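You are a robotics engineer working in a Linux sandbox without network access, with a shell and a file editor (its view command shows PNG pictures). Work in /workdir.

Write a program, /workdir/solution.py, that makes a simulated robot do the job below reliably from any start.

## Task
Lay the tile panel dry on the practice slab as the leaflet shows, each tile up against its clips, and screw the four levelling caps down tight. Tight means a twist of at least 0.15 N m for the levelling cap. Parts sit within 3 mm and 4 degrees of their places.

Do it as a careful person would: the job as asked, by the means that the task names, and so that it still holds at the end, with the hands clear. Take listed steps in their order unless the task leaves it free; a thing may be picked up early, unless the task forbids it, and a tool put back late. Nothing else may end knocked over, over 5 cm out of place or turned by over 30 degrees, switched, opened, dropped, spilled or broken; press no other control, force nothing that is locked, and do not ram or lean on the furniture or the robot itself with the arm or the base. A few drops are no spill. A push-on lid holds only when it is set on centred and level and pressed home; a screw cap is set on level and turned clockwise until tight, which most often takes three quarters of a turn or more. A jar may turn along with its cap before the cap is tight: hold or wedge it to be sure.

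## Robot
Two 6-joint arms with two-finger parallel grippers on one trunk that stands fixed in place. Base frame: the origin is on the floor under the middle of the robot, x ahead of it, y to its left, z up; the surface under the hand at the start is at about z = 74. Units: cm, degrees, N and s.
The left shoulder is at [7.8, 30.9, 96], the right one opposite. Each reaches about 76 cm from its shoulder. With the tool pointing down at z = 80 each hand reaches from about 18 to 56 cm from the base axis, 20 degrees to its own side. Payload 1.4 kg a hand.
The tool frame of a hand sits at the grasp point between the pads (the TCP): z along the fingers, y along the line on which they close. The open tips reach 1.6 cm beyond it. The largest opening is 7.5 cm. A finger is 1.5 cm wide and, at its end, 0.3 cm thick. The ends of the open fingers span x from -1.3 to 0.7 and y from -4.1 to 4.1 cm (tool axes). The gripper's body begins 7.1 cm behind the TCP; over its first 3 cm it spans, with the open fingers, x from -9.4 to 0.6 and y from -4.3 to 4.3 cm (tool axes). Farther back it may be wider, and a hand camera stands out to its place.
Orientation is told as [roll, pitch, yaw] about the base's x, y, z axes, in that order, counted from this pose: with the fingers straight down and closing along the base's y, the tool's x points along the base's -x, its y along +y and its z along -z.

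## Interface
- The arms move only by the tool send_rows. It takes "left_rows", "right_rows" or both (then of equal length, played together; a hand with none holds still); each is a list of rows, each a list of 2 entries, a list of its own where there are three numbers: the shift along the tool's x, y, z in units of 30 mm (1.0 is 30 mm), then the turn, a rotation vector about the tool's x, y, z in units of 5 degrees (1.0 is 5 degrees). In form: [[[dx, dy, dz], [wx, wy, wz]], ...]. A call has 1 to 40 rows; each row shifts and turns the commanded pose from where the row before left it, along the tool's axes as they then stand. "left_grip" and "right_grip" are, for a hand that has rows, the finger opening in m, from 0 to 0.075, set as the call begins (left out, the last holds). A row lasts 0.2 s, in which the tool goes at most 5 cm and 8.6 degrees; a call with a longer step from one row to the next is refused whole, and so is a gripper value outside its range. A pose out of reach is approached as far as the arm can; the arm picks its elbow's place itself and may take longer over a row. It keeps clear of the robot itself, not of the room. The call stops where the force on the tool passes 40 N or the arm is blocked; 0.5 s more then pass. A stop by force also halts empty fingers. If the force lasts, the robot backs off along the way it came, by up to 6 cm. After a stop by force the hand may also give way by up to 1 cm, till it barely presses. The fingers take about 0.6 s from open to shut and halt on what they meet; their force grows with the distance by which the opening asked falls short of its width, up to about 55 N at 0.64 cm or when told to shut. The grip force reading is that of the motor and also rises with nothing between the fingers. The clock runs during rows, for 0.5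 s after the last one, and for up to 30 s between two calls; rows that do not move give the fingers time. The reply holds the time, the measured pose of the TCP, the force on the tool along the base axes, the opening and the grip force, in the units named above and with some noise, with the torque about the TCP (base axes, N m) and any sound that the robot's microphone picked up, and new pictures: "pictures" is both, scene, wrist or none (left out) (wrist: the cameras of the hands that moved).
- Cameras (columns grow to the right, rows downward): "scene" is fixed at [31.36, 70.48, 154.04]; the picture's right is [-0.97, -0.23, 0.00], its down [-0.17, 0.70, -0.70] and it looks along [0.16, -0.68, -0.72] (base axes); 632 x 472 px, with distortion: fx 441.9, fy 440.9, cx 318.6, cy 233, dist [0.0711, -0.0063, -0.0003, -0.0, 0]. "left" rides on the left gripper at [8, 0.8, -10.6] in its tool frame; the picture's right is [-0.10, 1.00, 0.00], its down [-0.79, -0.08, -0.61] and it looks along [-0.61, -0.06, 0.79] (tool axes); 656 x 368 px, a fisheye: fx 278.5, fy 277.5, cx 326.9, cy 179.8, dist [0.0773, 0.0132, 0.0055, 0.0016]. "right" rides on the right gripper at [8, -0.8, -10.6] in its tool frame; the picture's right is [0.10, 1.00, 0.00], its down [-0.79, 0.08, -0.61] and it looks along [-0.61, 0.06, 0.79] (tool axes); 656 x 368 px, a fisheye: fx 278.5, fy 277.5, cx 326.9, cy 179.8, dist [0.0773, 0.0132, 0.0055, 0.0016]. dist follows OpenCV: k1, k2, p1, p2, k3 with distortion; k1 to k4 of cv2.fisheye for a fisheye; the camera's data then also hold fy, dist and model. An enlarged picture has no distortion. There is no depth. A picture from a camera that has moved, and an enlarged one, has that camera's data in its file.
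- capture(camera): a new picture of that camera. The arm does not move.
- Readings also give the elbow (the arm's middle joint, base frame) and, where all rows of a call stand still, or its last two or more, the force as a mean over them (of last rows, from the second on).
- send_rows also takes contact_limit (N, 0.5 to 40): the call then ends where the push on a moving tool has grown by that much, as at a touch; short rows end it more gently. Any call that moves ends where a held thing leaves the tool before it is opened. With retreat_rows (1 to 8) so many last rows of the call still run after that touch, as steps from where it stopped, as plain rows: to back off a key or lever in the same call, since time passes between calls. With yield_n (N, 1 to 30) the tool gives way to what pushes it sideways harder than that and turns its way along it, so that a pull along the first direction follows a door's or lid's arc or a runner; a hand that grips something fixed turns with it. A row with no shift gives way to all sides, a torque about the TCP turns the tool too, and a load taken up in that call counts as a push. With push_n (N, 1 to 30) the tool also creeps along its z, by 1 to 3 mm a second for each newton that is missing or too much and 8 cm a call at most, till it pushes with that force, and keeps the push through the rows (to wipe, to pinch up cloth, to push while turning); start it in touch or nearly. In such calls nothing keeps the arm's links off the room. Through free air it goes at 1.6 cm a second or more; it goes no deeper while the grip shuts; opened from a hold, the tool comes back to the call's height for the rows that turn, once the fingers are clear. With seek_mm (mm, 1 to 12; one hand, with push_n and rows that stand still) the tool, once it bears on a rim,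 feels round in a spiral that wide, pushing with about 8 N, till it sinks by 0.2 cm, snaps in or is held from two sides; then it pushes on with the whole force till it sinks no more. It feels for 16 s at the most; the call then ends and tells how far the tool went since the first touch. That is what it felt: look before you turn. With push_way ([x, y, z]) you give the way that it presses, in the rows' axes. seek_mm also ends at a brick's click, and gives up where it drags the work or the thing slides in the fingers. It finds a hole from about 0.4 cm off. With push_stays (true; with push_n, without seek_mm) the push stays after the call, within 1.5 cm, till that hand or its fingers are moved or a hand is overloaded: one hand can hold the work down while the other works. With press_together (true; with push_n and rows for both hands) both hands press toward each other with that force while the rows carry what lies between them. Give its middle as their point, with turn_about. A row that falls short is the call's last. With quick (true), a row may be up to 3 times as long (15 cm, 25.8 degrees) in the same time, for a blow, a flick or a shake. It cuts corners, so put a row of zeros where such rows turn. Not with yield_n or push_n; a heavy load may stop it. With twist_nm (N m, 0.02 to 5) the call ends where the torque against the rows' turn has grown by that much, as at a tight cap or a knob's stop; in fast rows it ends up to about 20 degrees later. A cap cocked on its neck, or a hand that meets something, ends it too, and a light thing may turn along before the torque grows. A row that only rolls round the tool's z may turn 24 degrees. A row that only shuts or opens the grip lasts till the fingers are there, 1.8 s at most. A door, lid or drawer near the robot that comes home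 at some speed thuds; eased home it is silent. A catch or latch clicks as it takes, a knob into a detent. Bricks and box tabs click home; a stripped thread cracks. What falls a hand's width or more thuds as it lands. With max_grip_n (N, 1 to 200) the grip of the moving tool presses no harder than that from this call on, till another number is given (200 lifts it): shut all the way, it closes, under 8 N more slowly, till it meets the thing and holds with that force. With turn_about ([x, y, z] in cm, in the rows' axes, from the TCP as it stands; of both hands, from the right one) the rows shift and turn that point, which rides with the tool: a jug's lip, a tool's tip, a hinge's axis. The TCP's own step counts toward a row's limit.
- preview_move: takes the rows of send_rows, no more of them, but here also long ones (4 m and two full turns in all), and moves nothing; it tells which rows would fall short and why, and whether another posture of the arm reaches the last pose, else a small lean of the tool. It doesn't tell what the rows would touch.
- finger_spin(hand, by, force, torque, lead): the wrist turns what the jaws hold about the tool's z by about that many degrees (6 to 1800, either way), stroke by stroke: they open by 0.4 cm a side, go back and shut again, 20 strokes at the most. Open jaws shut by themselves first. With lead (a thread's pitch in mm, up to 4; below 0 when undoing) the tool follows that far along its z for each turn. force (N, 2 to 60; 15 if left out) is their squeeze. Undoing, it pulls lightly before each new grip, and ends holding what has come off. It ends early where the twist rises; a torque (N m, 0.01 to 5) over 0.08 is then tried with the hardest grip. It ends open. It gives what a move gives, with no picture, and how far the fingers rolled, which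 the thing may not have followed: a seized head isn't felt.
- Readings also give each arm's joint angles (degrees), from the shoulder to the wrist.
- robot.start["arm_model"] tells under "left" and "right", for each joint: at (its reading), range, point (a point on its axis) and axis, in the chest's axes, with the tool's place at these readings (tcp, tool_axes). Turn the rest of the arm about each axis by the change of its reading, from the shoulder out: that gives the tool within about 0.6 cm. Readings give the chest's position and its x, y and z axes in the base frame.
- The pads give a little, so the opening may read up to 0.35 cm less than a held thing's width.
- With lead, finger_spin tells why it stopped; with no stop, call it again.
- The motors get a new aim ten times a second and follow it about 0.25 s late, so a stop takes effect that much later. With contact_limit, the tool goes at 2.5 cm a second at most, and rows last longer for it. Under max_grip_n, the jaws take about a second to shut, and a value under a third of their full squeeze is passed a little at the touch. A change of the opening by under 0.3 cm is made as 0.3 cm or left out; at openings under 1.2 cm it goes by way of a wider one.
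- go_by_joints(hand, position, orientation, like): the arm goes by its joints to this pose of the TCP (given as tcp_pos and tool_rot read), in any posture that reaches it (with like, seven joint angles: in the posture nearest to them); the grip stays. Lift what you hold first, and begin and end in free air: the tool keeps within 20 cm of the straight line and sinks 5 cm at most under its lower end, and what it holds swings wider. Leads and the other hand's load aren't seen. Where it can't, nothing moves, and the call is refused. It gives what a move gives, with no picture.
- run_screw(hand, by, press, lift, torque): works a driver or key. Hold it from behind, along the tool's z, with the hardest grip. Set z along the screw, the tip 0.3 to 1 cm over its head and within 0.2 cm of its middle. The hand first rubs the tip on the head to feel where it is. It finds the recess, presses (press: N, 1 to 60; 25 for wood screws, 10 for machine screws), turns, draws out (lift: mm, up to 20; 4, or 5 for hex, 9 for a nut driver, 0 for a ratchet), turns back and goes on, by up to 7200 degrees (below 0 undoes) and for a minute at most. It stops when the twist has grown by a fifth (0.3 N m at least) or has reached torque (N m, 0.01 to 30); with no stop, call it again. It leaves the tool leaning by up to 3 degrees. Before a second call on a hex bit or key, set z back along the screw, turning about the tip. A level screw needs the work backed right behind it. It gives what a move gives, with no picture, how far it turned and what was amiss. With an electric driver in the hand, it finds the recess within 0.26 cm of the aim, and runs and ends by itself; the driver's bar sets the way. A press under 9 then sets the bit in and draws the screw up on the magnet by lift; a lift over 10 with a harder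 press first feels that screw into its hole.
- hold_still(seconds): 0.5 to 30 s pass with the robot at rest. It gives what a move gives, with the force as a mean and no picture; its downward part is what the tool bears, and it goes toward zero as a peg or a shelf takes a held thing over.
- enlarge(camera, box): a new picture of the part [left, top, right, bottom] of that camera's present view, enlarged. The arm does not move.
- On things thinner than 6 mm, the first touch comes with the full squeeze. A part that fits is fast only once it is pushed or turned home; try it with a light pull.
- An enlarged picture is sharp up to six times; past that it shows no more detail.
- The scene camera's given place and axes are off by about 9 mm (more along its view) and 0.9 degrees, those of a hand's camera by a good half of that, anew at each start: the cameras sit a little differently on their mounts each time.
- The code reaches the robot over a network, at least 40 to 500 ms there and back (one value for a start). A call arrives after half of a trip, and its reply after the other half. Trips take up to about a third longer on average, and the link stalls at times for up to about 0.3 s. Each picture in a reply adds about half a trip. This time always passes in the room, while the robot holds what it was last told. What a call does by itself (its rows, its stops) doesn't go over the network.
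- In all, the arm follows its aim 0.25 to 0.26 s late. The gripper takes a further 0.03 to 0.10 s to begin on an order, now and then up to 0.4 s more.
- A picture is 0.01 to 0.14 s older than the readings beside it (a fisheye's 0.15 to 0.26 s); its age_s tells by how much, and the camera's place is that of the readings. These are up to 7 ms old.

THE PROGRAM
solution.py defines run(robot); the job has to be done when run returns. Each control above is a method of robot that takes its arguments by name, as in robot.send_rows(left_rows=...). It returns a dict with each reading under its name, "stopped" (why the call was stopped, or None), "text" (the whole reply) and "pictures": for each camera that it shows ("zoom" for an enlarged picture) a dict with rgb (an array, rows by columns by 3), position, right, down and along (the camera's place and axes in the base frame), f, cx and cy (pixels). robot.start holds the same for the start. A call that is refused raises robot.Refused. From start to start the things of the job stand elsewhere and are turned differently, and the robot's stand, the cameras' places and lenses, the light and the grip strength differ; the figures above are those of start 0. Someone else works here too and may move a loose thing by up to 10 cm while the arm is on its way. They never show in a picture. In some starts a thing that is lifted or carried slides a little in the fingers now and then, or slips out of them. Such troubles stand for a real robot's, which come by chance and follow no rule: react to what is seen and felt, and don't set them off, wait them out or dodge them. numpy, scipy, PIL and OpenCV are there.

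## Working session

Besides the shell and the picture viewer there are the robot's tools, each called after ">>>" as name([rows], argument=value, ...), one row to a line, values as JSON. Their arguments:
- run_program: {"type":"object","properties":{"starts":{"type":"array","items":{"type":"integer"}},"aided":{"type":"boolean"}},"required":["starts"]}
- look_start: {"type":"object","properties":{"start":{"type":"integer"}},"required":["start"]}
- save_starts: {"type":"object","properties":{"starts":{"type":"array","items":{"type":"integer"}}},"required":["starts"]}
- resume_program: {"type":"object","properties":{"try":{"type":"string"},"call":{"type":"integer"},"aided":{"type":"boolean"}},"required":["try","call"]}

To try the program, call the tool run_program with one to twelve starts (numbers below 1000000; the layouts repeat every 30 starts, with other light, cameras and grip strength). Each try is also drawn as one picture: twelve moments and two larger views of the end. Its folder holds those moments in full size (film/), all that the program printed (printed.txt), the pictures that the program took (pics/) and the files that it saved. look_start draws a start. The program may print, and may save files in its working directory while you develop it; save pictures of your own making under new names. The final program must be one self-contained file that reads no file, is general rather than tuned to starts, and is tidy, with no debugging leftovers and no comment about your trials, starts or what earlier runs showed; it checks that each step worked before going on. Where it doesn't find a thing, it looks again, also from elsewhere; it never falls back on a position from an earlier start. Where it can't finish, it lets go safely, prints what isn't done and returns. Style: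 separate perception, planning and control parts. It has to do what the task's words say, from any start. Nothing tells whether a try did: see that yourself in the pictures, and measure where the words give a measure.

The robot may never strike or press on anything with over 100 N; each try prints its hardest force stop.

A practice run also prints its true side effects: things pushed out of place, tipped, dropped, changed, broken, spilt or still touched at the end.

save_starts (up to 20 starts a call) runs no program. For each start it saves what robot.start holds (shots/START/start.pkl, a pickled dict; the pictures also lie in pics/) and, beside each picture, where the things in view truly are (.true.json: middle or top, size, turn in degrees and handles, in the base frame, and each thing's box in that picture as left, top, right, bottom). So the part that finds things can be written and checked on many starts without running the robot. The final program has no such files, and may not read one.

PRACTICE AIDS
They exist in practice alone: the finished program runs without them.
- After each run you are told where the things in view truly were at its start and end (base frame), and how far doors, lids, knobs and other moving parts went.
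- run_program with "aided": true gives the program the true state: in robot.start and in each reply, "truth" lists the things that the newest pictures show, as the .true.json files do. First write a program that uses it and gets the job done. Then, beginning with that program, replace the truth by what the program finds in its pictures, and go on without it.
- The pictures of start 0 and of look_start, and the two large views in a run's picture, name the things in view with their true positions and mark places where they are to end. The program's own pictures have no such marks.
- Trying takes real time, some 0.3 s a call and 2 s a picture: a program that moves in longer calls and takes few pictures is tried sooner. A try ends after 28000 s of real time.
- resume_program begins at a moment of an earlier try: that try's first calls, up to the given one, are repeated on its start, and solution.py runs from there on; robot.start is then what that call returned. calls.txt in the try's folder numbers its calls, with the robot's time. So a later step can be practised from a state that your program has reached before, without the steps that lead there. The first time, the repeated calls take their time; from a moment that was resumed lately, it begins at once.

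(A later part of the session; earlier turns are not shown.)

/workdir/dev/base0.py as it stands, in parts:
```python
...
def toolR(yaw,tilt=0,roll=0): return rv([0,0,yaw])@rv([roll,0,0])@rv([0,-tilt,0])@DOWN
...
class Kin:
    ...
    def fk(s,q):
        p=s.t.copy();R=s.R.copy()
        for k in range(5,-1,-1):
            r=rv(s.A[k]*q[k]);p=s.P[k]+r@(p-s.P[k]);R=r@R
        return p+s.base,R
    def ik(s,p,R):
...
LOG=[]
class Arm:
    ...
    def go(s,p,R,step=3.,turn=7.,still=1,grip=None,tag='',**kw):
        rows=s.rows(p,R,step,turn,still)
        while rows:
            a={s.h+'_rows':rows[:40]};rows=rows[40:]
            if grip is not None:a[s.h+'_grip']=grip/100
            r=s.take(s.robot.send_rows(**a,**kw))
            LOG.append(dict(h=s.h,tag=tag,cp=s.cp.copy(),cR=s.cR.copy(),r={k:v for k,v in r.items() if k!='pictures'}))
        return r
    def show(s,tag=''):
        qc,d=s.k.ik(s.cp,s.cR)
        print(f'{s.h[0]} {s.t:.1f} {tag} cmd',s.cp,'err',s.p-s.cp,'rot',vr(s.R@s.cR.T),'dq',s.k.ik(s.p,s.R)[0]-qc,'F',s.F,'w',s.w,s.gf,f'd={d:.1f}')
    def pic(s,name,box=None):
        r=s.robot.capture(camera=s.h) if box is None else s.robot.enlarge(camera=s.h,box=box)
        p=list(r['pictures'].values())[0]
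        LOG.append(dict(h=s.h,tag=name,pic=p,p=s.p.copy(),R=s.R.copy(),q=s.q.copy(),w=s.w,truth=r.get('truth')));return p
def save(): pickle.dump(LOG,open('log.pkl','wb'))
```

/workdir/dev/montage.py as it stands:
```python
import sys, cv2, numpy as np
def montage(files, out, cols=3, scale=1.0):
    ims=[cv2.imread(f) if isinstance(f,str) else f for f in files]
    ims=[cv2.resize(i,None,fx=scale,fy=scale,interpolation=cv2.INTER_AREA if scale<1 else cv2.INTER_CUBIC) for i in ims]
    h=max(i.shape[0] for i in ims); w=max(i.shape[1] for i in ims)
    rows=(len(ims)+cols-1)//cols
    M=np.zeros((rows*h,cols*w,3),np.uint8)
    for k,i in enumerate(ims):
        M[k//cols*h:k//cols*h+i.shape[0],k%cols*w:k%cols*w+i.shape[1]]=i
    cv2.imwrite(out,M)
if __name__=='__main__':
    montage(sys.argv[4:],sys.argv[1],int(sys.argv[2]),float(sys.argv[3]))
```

View /workdir/dev/view/m.png

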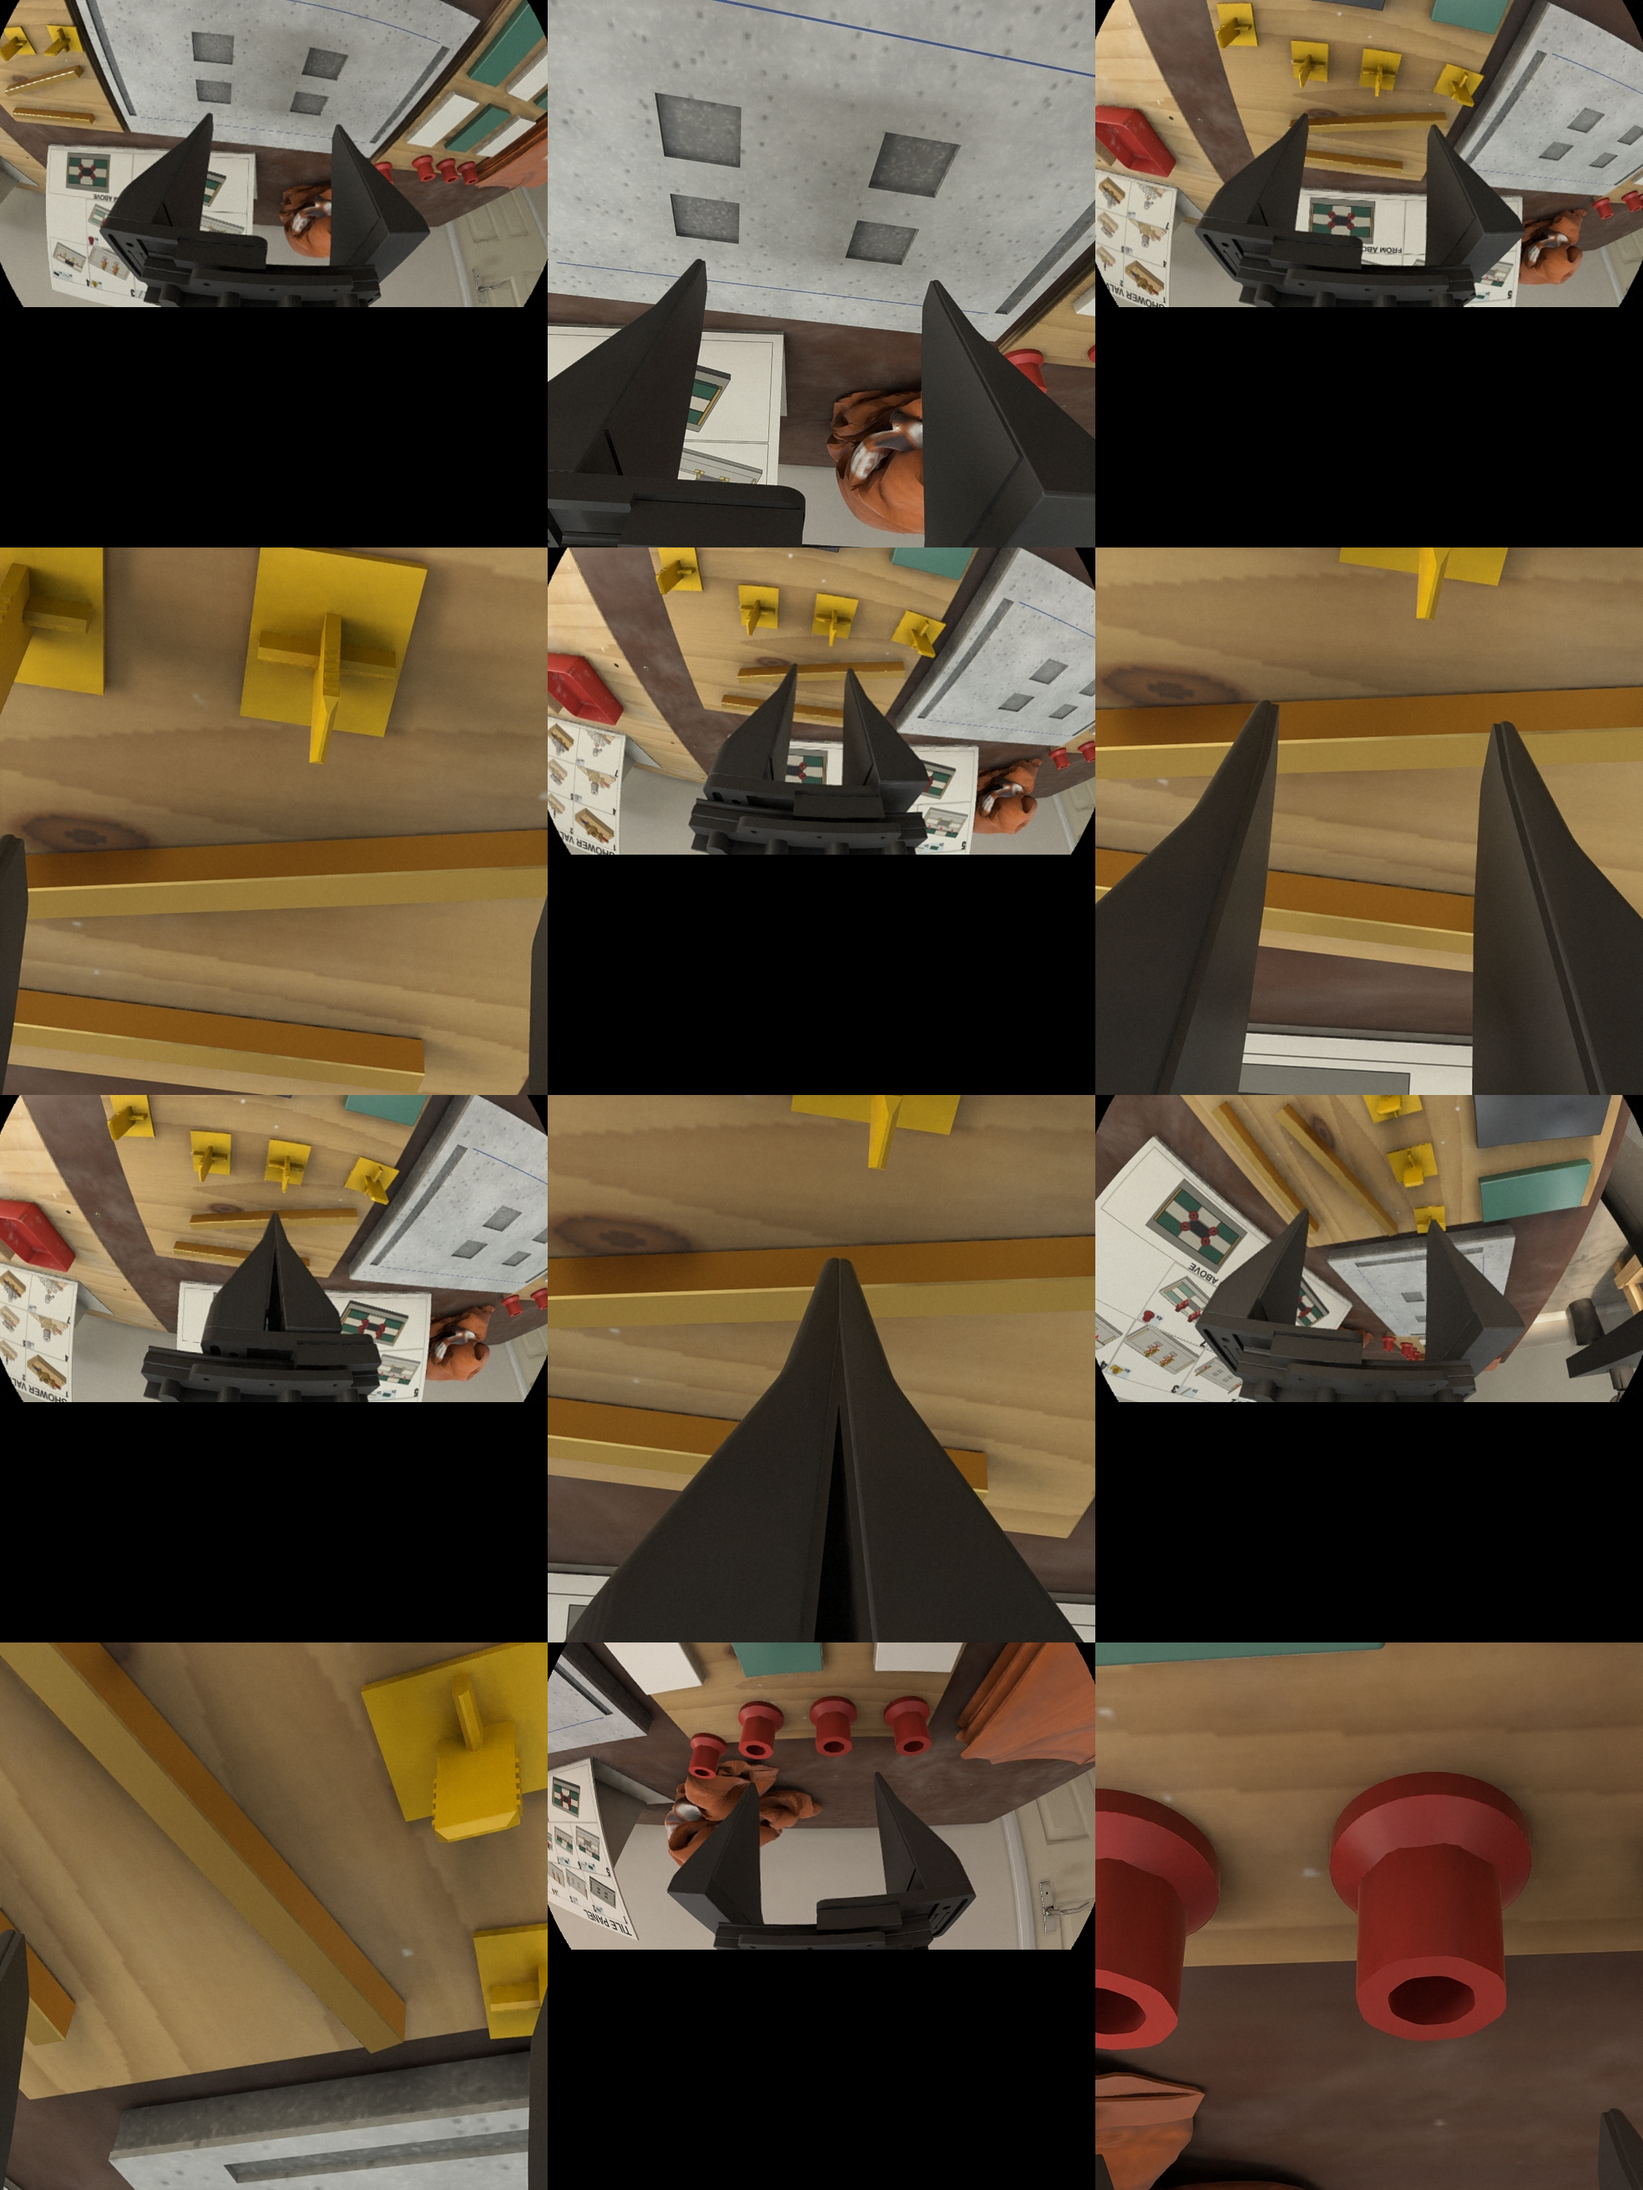

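```bash
cd /workdir; cat > dev/exp/e2.py <<'E'
def run(robot):
    t0=time.time()
    A={h:Arm(robot,h) for h in ('left','right')}
    tr=[t for t in robot.start['truth'] if 'cap' in t['name']][0]['centre']
    S=np.array([tr[0]-13,tr[1]-41,75.7])
    LOG.append(dict(tag='S',S=S,start={k:v for k,v in robot.start.items()}))
    rng=np.random.default_rng(int(abs(A['left'].p[1])*100))
    for h,a in A.items():
        a.go((28,40*a.k.sg,96),toolR(0,0))
    for h,a in A.items():
        g=a.k.sg
        a.go((35,20*g,96),toolR(0,0))
        n=0
        while n<14:
            yaw=rng.uniform(-110,110);tilt=rng.uniform(-15,25);roll=rng.uniform(-15,15)
            R=toolR(yaw,tilt,roll)
            look=R@np.array([-0.37,0,0.93]);dist=rng.uniform(17,27)
            tgt=S+np.array([rng.uniform(-4,2),g*rng.uniform(-2,8),0])
            p=tgt-look*dist-R@np.array([8,0,-10.6])
            q,d=a.k.ik(p,R)
            if d>50.3 or np.any(q<a.k.lo+5) or np.any(q>a.k.hi-5) or p[2]<81: continue
            n+=1
            a.go(p,R,step=2.5,still=2);a.pic('cal')
            if n%4==0:
                for sg in (1,-1):
                    p2,R2=a.k.fk(q+sg*np.array([2,-3,3,-3,3,3.]))
                    a.go(p2+[0,0,0],R2,still=0);a.go(p,R,step=0.7,turn=1.5,still=2);a.pic('back')
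        a.go((35,20*g,96),toolR(0,0))
        a.go((28,40*g,96),toolR(0,0))
    t1=time.time()
    r,l=A['right'],A['left']
    r.go((35,-8,92),toolR(0,0),grip=3)
    l.go((35,20,96),toolR(-60,20))
    l.go((34,3,96),toolR(-90,50),still=2);l.show()
    l.pic('side');l.pic('sidez',[230,40,430,240])
    r.go((35,-8,92),toolR(90,0),grip=3)
    l.pic('side');l.pic('sidez',[230,40,430,240])
    t2=time.time()
    for i in range(10): r.go(r.cp,r.cR,still=0)
    t3=time.time()
    for i in range(3): r.pic('t')
    t4=time.time()
    for i in range(3): r.pic('t',[230,40,430,240])
    t5=time.time()
    r.go(r.cp,r.cR,still=39)
    t6=time.time()
    print('times',t0%10000,t1-t0,t2-t1,(t3-t2)/10,(t4-t3)/3,(t5-t4)/3,t6-t5,time.time()%10000)
    save()
E
cat dev/base0.py dev/exp/e2.py > solution.py
```

```text
(no output)
```

>>> run_program(starts=[2,4,11,15], aided=true)

```text
start 2: the program ran to its end; ended at 181 s after 125 calls; force stops 0; side effects: none; picture: runs/005_start2/film.png
truly, at the start (base frame, cm): black brick tile middle [42.2, -37.2, 75.7], turned -2.0 degrees; white brick tile middle [44.3, 26.0, 75.7], turned 0.0 degrees; white brick tile middle [57.0, 34.0, 75.7], turned 2.0 degrees; white brick tile middle [37.6, -47.6, 75.7], turned 131.0 degrees; green brick tile middle [44.3, 34.0, 75.7], turned 0.0 degrees; green brick tile middle [44.3, 18.0, 75.7], turned 2.0 degrees; white brick tile middle [57.0, 18.0, 75.7], turned -2.0 degrees; green brick tile middle [57.0, 26.0, 75.7], turned 0.0 degrees; green brick tile middle [42.2, -29.2, 75.7], turned 2.0 degrees; levelling clip middle [52.3, -27.3, 76.8], turned 84.0 degrees; levelling clip middle [52.4, -34.3, 76.8], turned 0.0 degrees; levelling clip middle [52.4,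 -40.1, 76.8], turned 0.0 degrees; levelling clip middle [49.5, -46.1, 76.8], turned -180.0 degrees; edge trim middle [58.2, -34.7, 75.9], turned -166.0 degrees; edge trim middle [64.9, -37.2, 75.9], turned 0.0 degrees; levelling cap middle [67.0, 35.0, 76.9], turned -90.0 degrees
truly, at the end (base frame, cm): black brick tile middle [42.2, -37.2, 75.7], turned -2.0 degrees; white brick tile middle [44.3, 26.0, 75.7], turned 0.0 degrees; white brick tile middle [57.0, 34.0, 75.7], turned 2.0 degrees; white brick tile middle [37.6, -47.6, 75.7], turned 131.0 degrees; green brick tile middle [44.3, 34.0, 75.7], turned 0.0 degrees; green brick tile middle [44.3, 18.0, 75.7], turned 2.0 degrees; white brick tile middle [57.0, 18.0, 75.7], turned -2.0 degrees; green brick tile middle [57.0, 26.0, 75.7], turned 0.0 degrees; green brick tile middle [42.2, -29.2, 75.7], turned 2.0 degrees; levelling clip middle [52.3, -27.3, 76.8], turned 84.0 degrees; levelling clip middle [52.4, -34.3, 76.8], turned 0.0 degrees; levelling clip middle [52.4, -40.1, 76.8], turned 0.0 degrees; levelling clip middle [49.5, -46.1, 76.8], turned -180.0 degrees; edge trim middle [58.2, -34.7, 75.9], turned -166.0 degrees; edge trim middle [64.9, -37.2, 75.9], turned 0.0 degrees; levelling cap middle [67.0, 35.0, 76.9], turned -90.0 degrees
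l 157.3  cmd [34.  3. 96.] err [-0.01  0.31  0.5 ] rot [ 0.3  -0.26  1.41] dq [-0.06 -1.28  0.24  0.19  1.05  1.22] F [-1.3  0.   2.2] w 7.49 0.1 d=33.7
times 2128.7092287540436 179.1021101474762 14.882118940353394 0.7645545244216919 1.3674342632293701 1.3309589227040608 6.733255386352539 2345.1674435138702

start 4: the program ran to its end; ended at 189 s after 125 calls; force stops 0; side effects: none; picture: runs/005_start4/film.png
truly, at the start (base frame, cm): black brick tile middle [37.7, -34.1, 75.7], turned -3.0 degrees; white brick tile middle [39.3, 31.0, 75.7], turned 0.0 degrees; white brick tile middle [52.0, 39.0, 75.7], turned 2.0 degrees; white brick tile middle [33.4, -43.7, 75.7], turned -16.0 degrees; green brick tile middle [39.3, 39.0, 75.7], turned 0.0 degrees; green brick tile middle [39.3, 23.0, 75.7], turned 2.0 degrees; white brick tile middle [52.0, 23.0, 75.7], turned -2.0 degrees; green brick tile middle [52.0, 31.0, 75.7], turned 0.0 degrees; green brick tile middle [31.6, -25.9, 75.7], turned -2.0 degrees; levelling clip middle [50.4, -23.3, 76.8], turned 61.0 degrees; levelling clip middle [47.9, -31.3, 76.8], turned -1.0 degrees; levelling clip middle [42.7, -41.1, 76.8], turned -9.0 degrees; levelling clip middle [47.8, -42.9, 76.8], turned -1.0 degrees; edge trim middle [54.9, -34.3, 75.9], turned -1.0 degrees; edge trim middle [60.2, -40.0, 75.9], turned -170.0 degrees; levelling cap middle [62.0, 40.0, 76.9], turned -90.0 degrees
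truly, at the end (base frame, cm): black brick tile middle [37.7, -34.1, 75.7], turned -3.0 degrees; white brick tile middle [39.3, 31.0, 75.7], turned 0.0 degrees; white brick tile middle [52.0, 39.0, 75.7], turned 2.0 degrees; white brick tile middle [33.4, -43.7, 75.7], turned -16.0 degrees; green brick tile middle [39.3, 39.0, 75.7], turned 0.0 degrees; white brick tile middle [52.0, 23.0, 75.7], turned -2.0 degrees; green brick tile middle [31.6, -25.9, 75.7], turned -2.0 degrees; levelling clip middle [50.4, -23.3, 76.8], turned 61.0 degrees; levelling clip middle [47.9, -31.3, 76.8], turned -1.0 degrees; levelling clip middle [42.7, -41.1, 76.8], turned -9.0 degrees; levelling clip middle [47.8, -42.9, 76.8], turned -1.0 degrees; edge trim middle [54.9, -34.3, 75.9], turned -1.0 degrees; edge trim middle [60.2, -40.0, 75.9], turned -170.0 degrees; levelling cap middle [62.0, 40.0, 76.9], turned -90.0 degrees; levelling cap middle [65.8, 18.5, 76.4], turned 83.0 degrees; tile practice slab middle [50.0, -1.0, 75.1], turned -90.0 degrees
l 165.0  cmd [34.  3. 96.] err [0.48 0.31 0.75] rot [ 0.6  -0.45  1.43] dq [-0.35 -0.46 -1.4   1.35  1.21  0.69] F [0.2 1.2 2.9] w 7.5 0.0 d=33.7
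times 2128.7109141349792 191.99046206474304 14.961856842041016 0.8562199592590332 1.4514678319295247 1.4782965977986653 8.989663362503052 2362.0043947696686

start 11: the program ran to its end; ended at 159 s after 125 calls; force stops 0; side effects: none; picture: runs/005_start11/film.png
truly, at the start (base frame, cm): black brick tile middle [32.3, -27.7, 75.7], turned -6.0 degrees; white brick tile middle [34.3, 36.0, 75.7], turned 0.0 degrees; white brick tile middle [47.0, 44.0, 75.7], turned 2.0 degrees; white brick tile middle [30.0, -38.8, 75.7], turned -104.0 degrees; green brick tile middle [34.3, 44.0, 75.7], turned 0.0 degrees; green brick tile middle [26.4, 24.6, 75.3], turned -92.0 degrees; white brick tile middle [47.0, 28.0, 75.7], turned -2.0 degrees; green brick tile middle [47.0, 36.0, 75.7], turned 0.0 degrees; green brick tile middle [32.9, -19.8, 75.7], turned -2.0 degrees; levelling clip middle [43.1, -19.8, 76.8], turned -4.0 degrees; levelling clip middle [41.4, -24.7, 76.8], turned -93.0 degrees; levelling clip middle [42.3, -31.4, 76.8], turned -4.0 degrees; levelling clip middle [40.0, -39.7, 76.8], turned -149.0 degrees; edge trim middle [49.5, -29.0, 75.9], turned -4.0 degrees; edge trim middle [54.9, -29.4, 75.9], turned -4.0 degrees; levelling cap middle [57.0, 45.0, 76.9], turned -90.0 degrees
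truly, at the end (base frame, cm): black brick tile middle [32.3, -27.7, 75.7], turned -6.0 degrees; white brick tile middle [34.3, 36.0, 75.7], turned 0.0 degrees; white brick tile middle [47.0, 44.0, 75.7], turned 2.0 degrees; white brick tile middle [30.0, -38.8, 75.7], turned -104.0 degrees; green brick tile middle [34.3, 44.0, 75.7], turned 0.0 degrees; green brick tile middle [26.4, 24.6, 75.3], turned -92.0 degrees; white brick tile middle [47.0, 28.0, 75.7], turned -2.0 degrees; green brick tile middle [47.0, 36.0, 75.7], turned 0.0 degrees; green brick tile middle [32.9, -19.8, 75.7], turned -2.0 degrees; levelling clip middle [43.1, -19.8, 76.8], turned -4.0 degrees; levelling clip middle [41.4, -24.7, 76.8], turned -93.0 degrees; levelling clip middle [42.3, -31.4, 76.8], turned -4.0 degrees; levelling clip middle [40.0, -39.7, 76.8], turned -149.0 degrees; edge trim middle [49.5, -29.0, 75.9], turned -4.0 degrees; edge trim middle [54.9, -29.4, 75.9], turned -4.0 degrees; levelling cap middle [57.0, 33.0, 76.9], turned -90.0 degrees
l 139.1  cmd [34.  3. 96.] err [0.48 0.34 0.64] rot [ 0.6  -0.45  1.13] dq [-0.44 -0.3  -1.37  1.43  1.    0.25] F [1.1 1.1 3.2] w 7.5 0.0 d=33.7
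times 2141.538716316223 171.68341279029846 13.013478517532349 0.6722483158111572 1.2003572781880696 1.0781765778859456 4.918653726577759 2344.71235203743

start 15: the program ran to its end; ended at 181 s after 125 calls; force stops 0; side effects: none; picture: runs/005_start15/film.png
truly, at the start (base frame, cm): black brick tile middle [42.4, -27.3, 75.7], turned -4.0 degrees; white brick tile middle [44.3, 36.0, 75.7], turned 0.0 degrees; white brick tile middle [57.0, 44.0, 75.7], turned 2.0 degrees; white brick tile middle [37.8, -37.8, 75.7], turned 83.0 degrees; green brick tile middle [44.3, 44.0, 75.7], turned 0.0 degrees; green brick tile middle [44.3, 28.0, 75.7], turned 2.0 degrees; white brick tile middle [57.0, 28.0, 75.7], turned -2.0 degrees; green brick tile middle [57.0, 36.0, 75.7], turned 0.0 degrees; green brick tile middle [42.7, -19.3, 75.7], turned 0.0 degrees; levelling clip middle [53.0, -19.1, 76.8], turned -2.0 degrees; levelling clip middle [54.4, -25.3, 76.8], turned 164.0 degrees; levelling clip middle [52.5, -30.6, 76.8], turned -2.0 degrees; levelling clip middle [54.7, -37.5, 76.8], turned -114.0 degrees; edge trim middle [59.6, -28.0, 75.9], turned -2.0 degrees; edge trim middle [65.1, -28.3, 75.9], turned -2.0 degrees; levelling cap middle [67.0, 45.0, 76.9], turned -90.0 degrees
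truly, at the end (base frame, cm): black brick tile middle [42.4, -27.3, 75.7], turned -4.0 degrees; white brick tile middle [44.3, 36.0, 75.7], turned 0.0 degrees; white brick tile middle [57.0, 44.0, 75.7], turned 2.0 degrees; white brick tile middle [37.8, -37.8, 75.7], turned 83.0 degrees; green brick tile middle [44.3, 44.0, 75.7], turned 0.0 degrees; green brick tile middle [44.3, 28.0, 75.7], turned 2.0 degrees; white brick tile middle [57.0, 28.0, 75.7], turned -2.0 degrees; green brick tile middle [57.0, 36.0, 75.7], turned 0.0 degrees; green brick tile middle [42.7, -19.3, 75.7], turned 0.0 degrees; levelling clip middle [53.0, -19.1, 76.8], turned -2.0 degrees; levelling clip middle [54.4, -25.3, 76.8], turned 164.0 degrees; levelling clip middle [52.5, -30.6, 76.8], turned -2.0 degrees; levelling clip middle [54.7, -37.5, 76.8], turned -114.0 degrees; edge trim middle [59.6, -28.0, 75.9], turned -2.0 degrees; edge trim middle [65.1, -28.3, 75.9], turned -2.0 degrees; levelling cap middle [67.0, 45.0, 76.9], turned -90.0 degrees
l 157.9  cmd [34.  3. 96.] err [0.32 0.35 0.62] rot [ 0.6  -0.25  1.71] dq [-0.26 -0.76 -0.75  0.87  1.32  1.15] F [0.5 1.1 2.5] w 7.5 0.1 d=33.7
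times 2135.3931381702423 183.72569179534912 15.757086038589478 0.9225353956222534 1.4796169598897297 1.4905505180358887 5.706835985183716 2358.718612909317
```

```bash
cd /workdir; ls runs; R=$(ls -d runs/* | tail -1); python3 dev/montage.py dev/view/m.png 2 1 $(ls $R/pics/*zoom.png | head -2)
```

```text
003_start2
004_start2
005_start11
005_start15
005_start2
005_start4
```

View /workdir/dev/view/m.png

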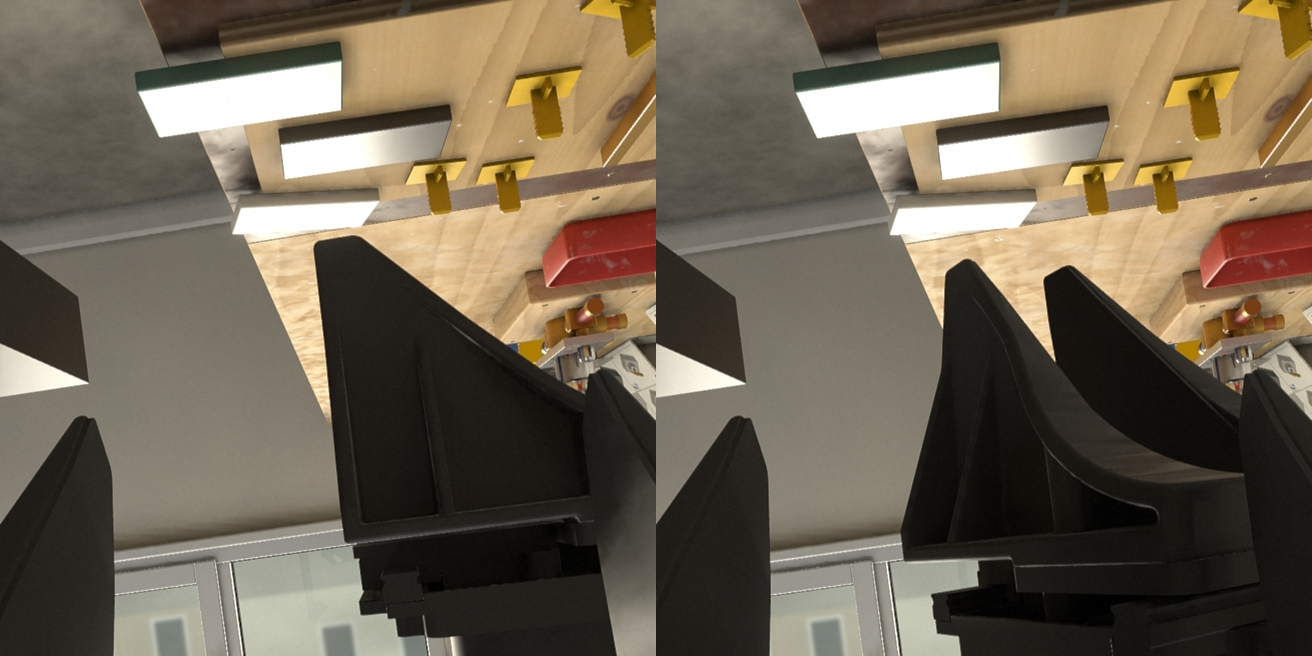

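```bash
cd /workdir; python3 - <<'E'
import pickle
for s in (2,4,11,15):
    L=pickle.load(open(f'runs/005_start{s}/log.pkl','rb'))
    seen={}
    for e in L:
        for t in (e.get('truth') or []):
            if 'tile' in t['name'] and 'slab' not in t['name']: continue
            if 'clip' in t['name'] or 'trim' in t['name']: continue
            seen[str({k:v for k,v in t.items() if k!='box'})]=1
    print(s);[print('  ',k) for k in seen]
E
R=runs/005_start15; python3 dev/montage.py dev/view/m.png 3 1 $(ls $R/pics/*_left.png | sed -n '2,4p;8,10p') $(ls $R/pics/*_right.png | sed -n '2,4p;8,10p')
```

```text
2
   {'name': 'levelling cap', 'centre': [67.0, 35.0, 76.9], 'size': [3.7, 3.7, 3.4], 'yaw': -90.0, 'tilt': 0, 'foot_top_z': [75.2, 78.6]}
4
   {'name': 'levelling cap', 'centre': [62.0, 40.0, 76.9], 'size': [3.7, 3.7, 3.4], 'yaw': -90.0, 'tilt': 0, 'foot_top_z': [75.2, 78.6]}
11
   {'name': 'levelling cap', 'centre': [57.0, 45.0, 76.9], 'size': [3.7, 3.7, 3.4], 'yaw': -90.0, 'tilt': 0, 'foot_top_z': [75.2, 78.6]}
15
   {'name': 'levelling cap', 'centre': [67.0, 45.0, 76.9], 'size': [3.7, 3.7, 3.4], 'yaw': -90.0, 'tilt': 0, 'foot_top_z': [75.2, 78.6]}
```

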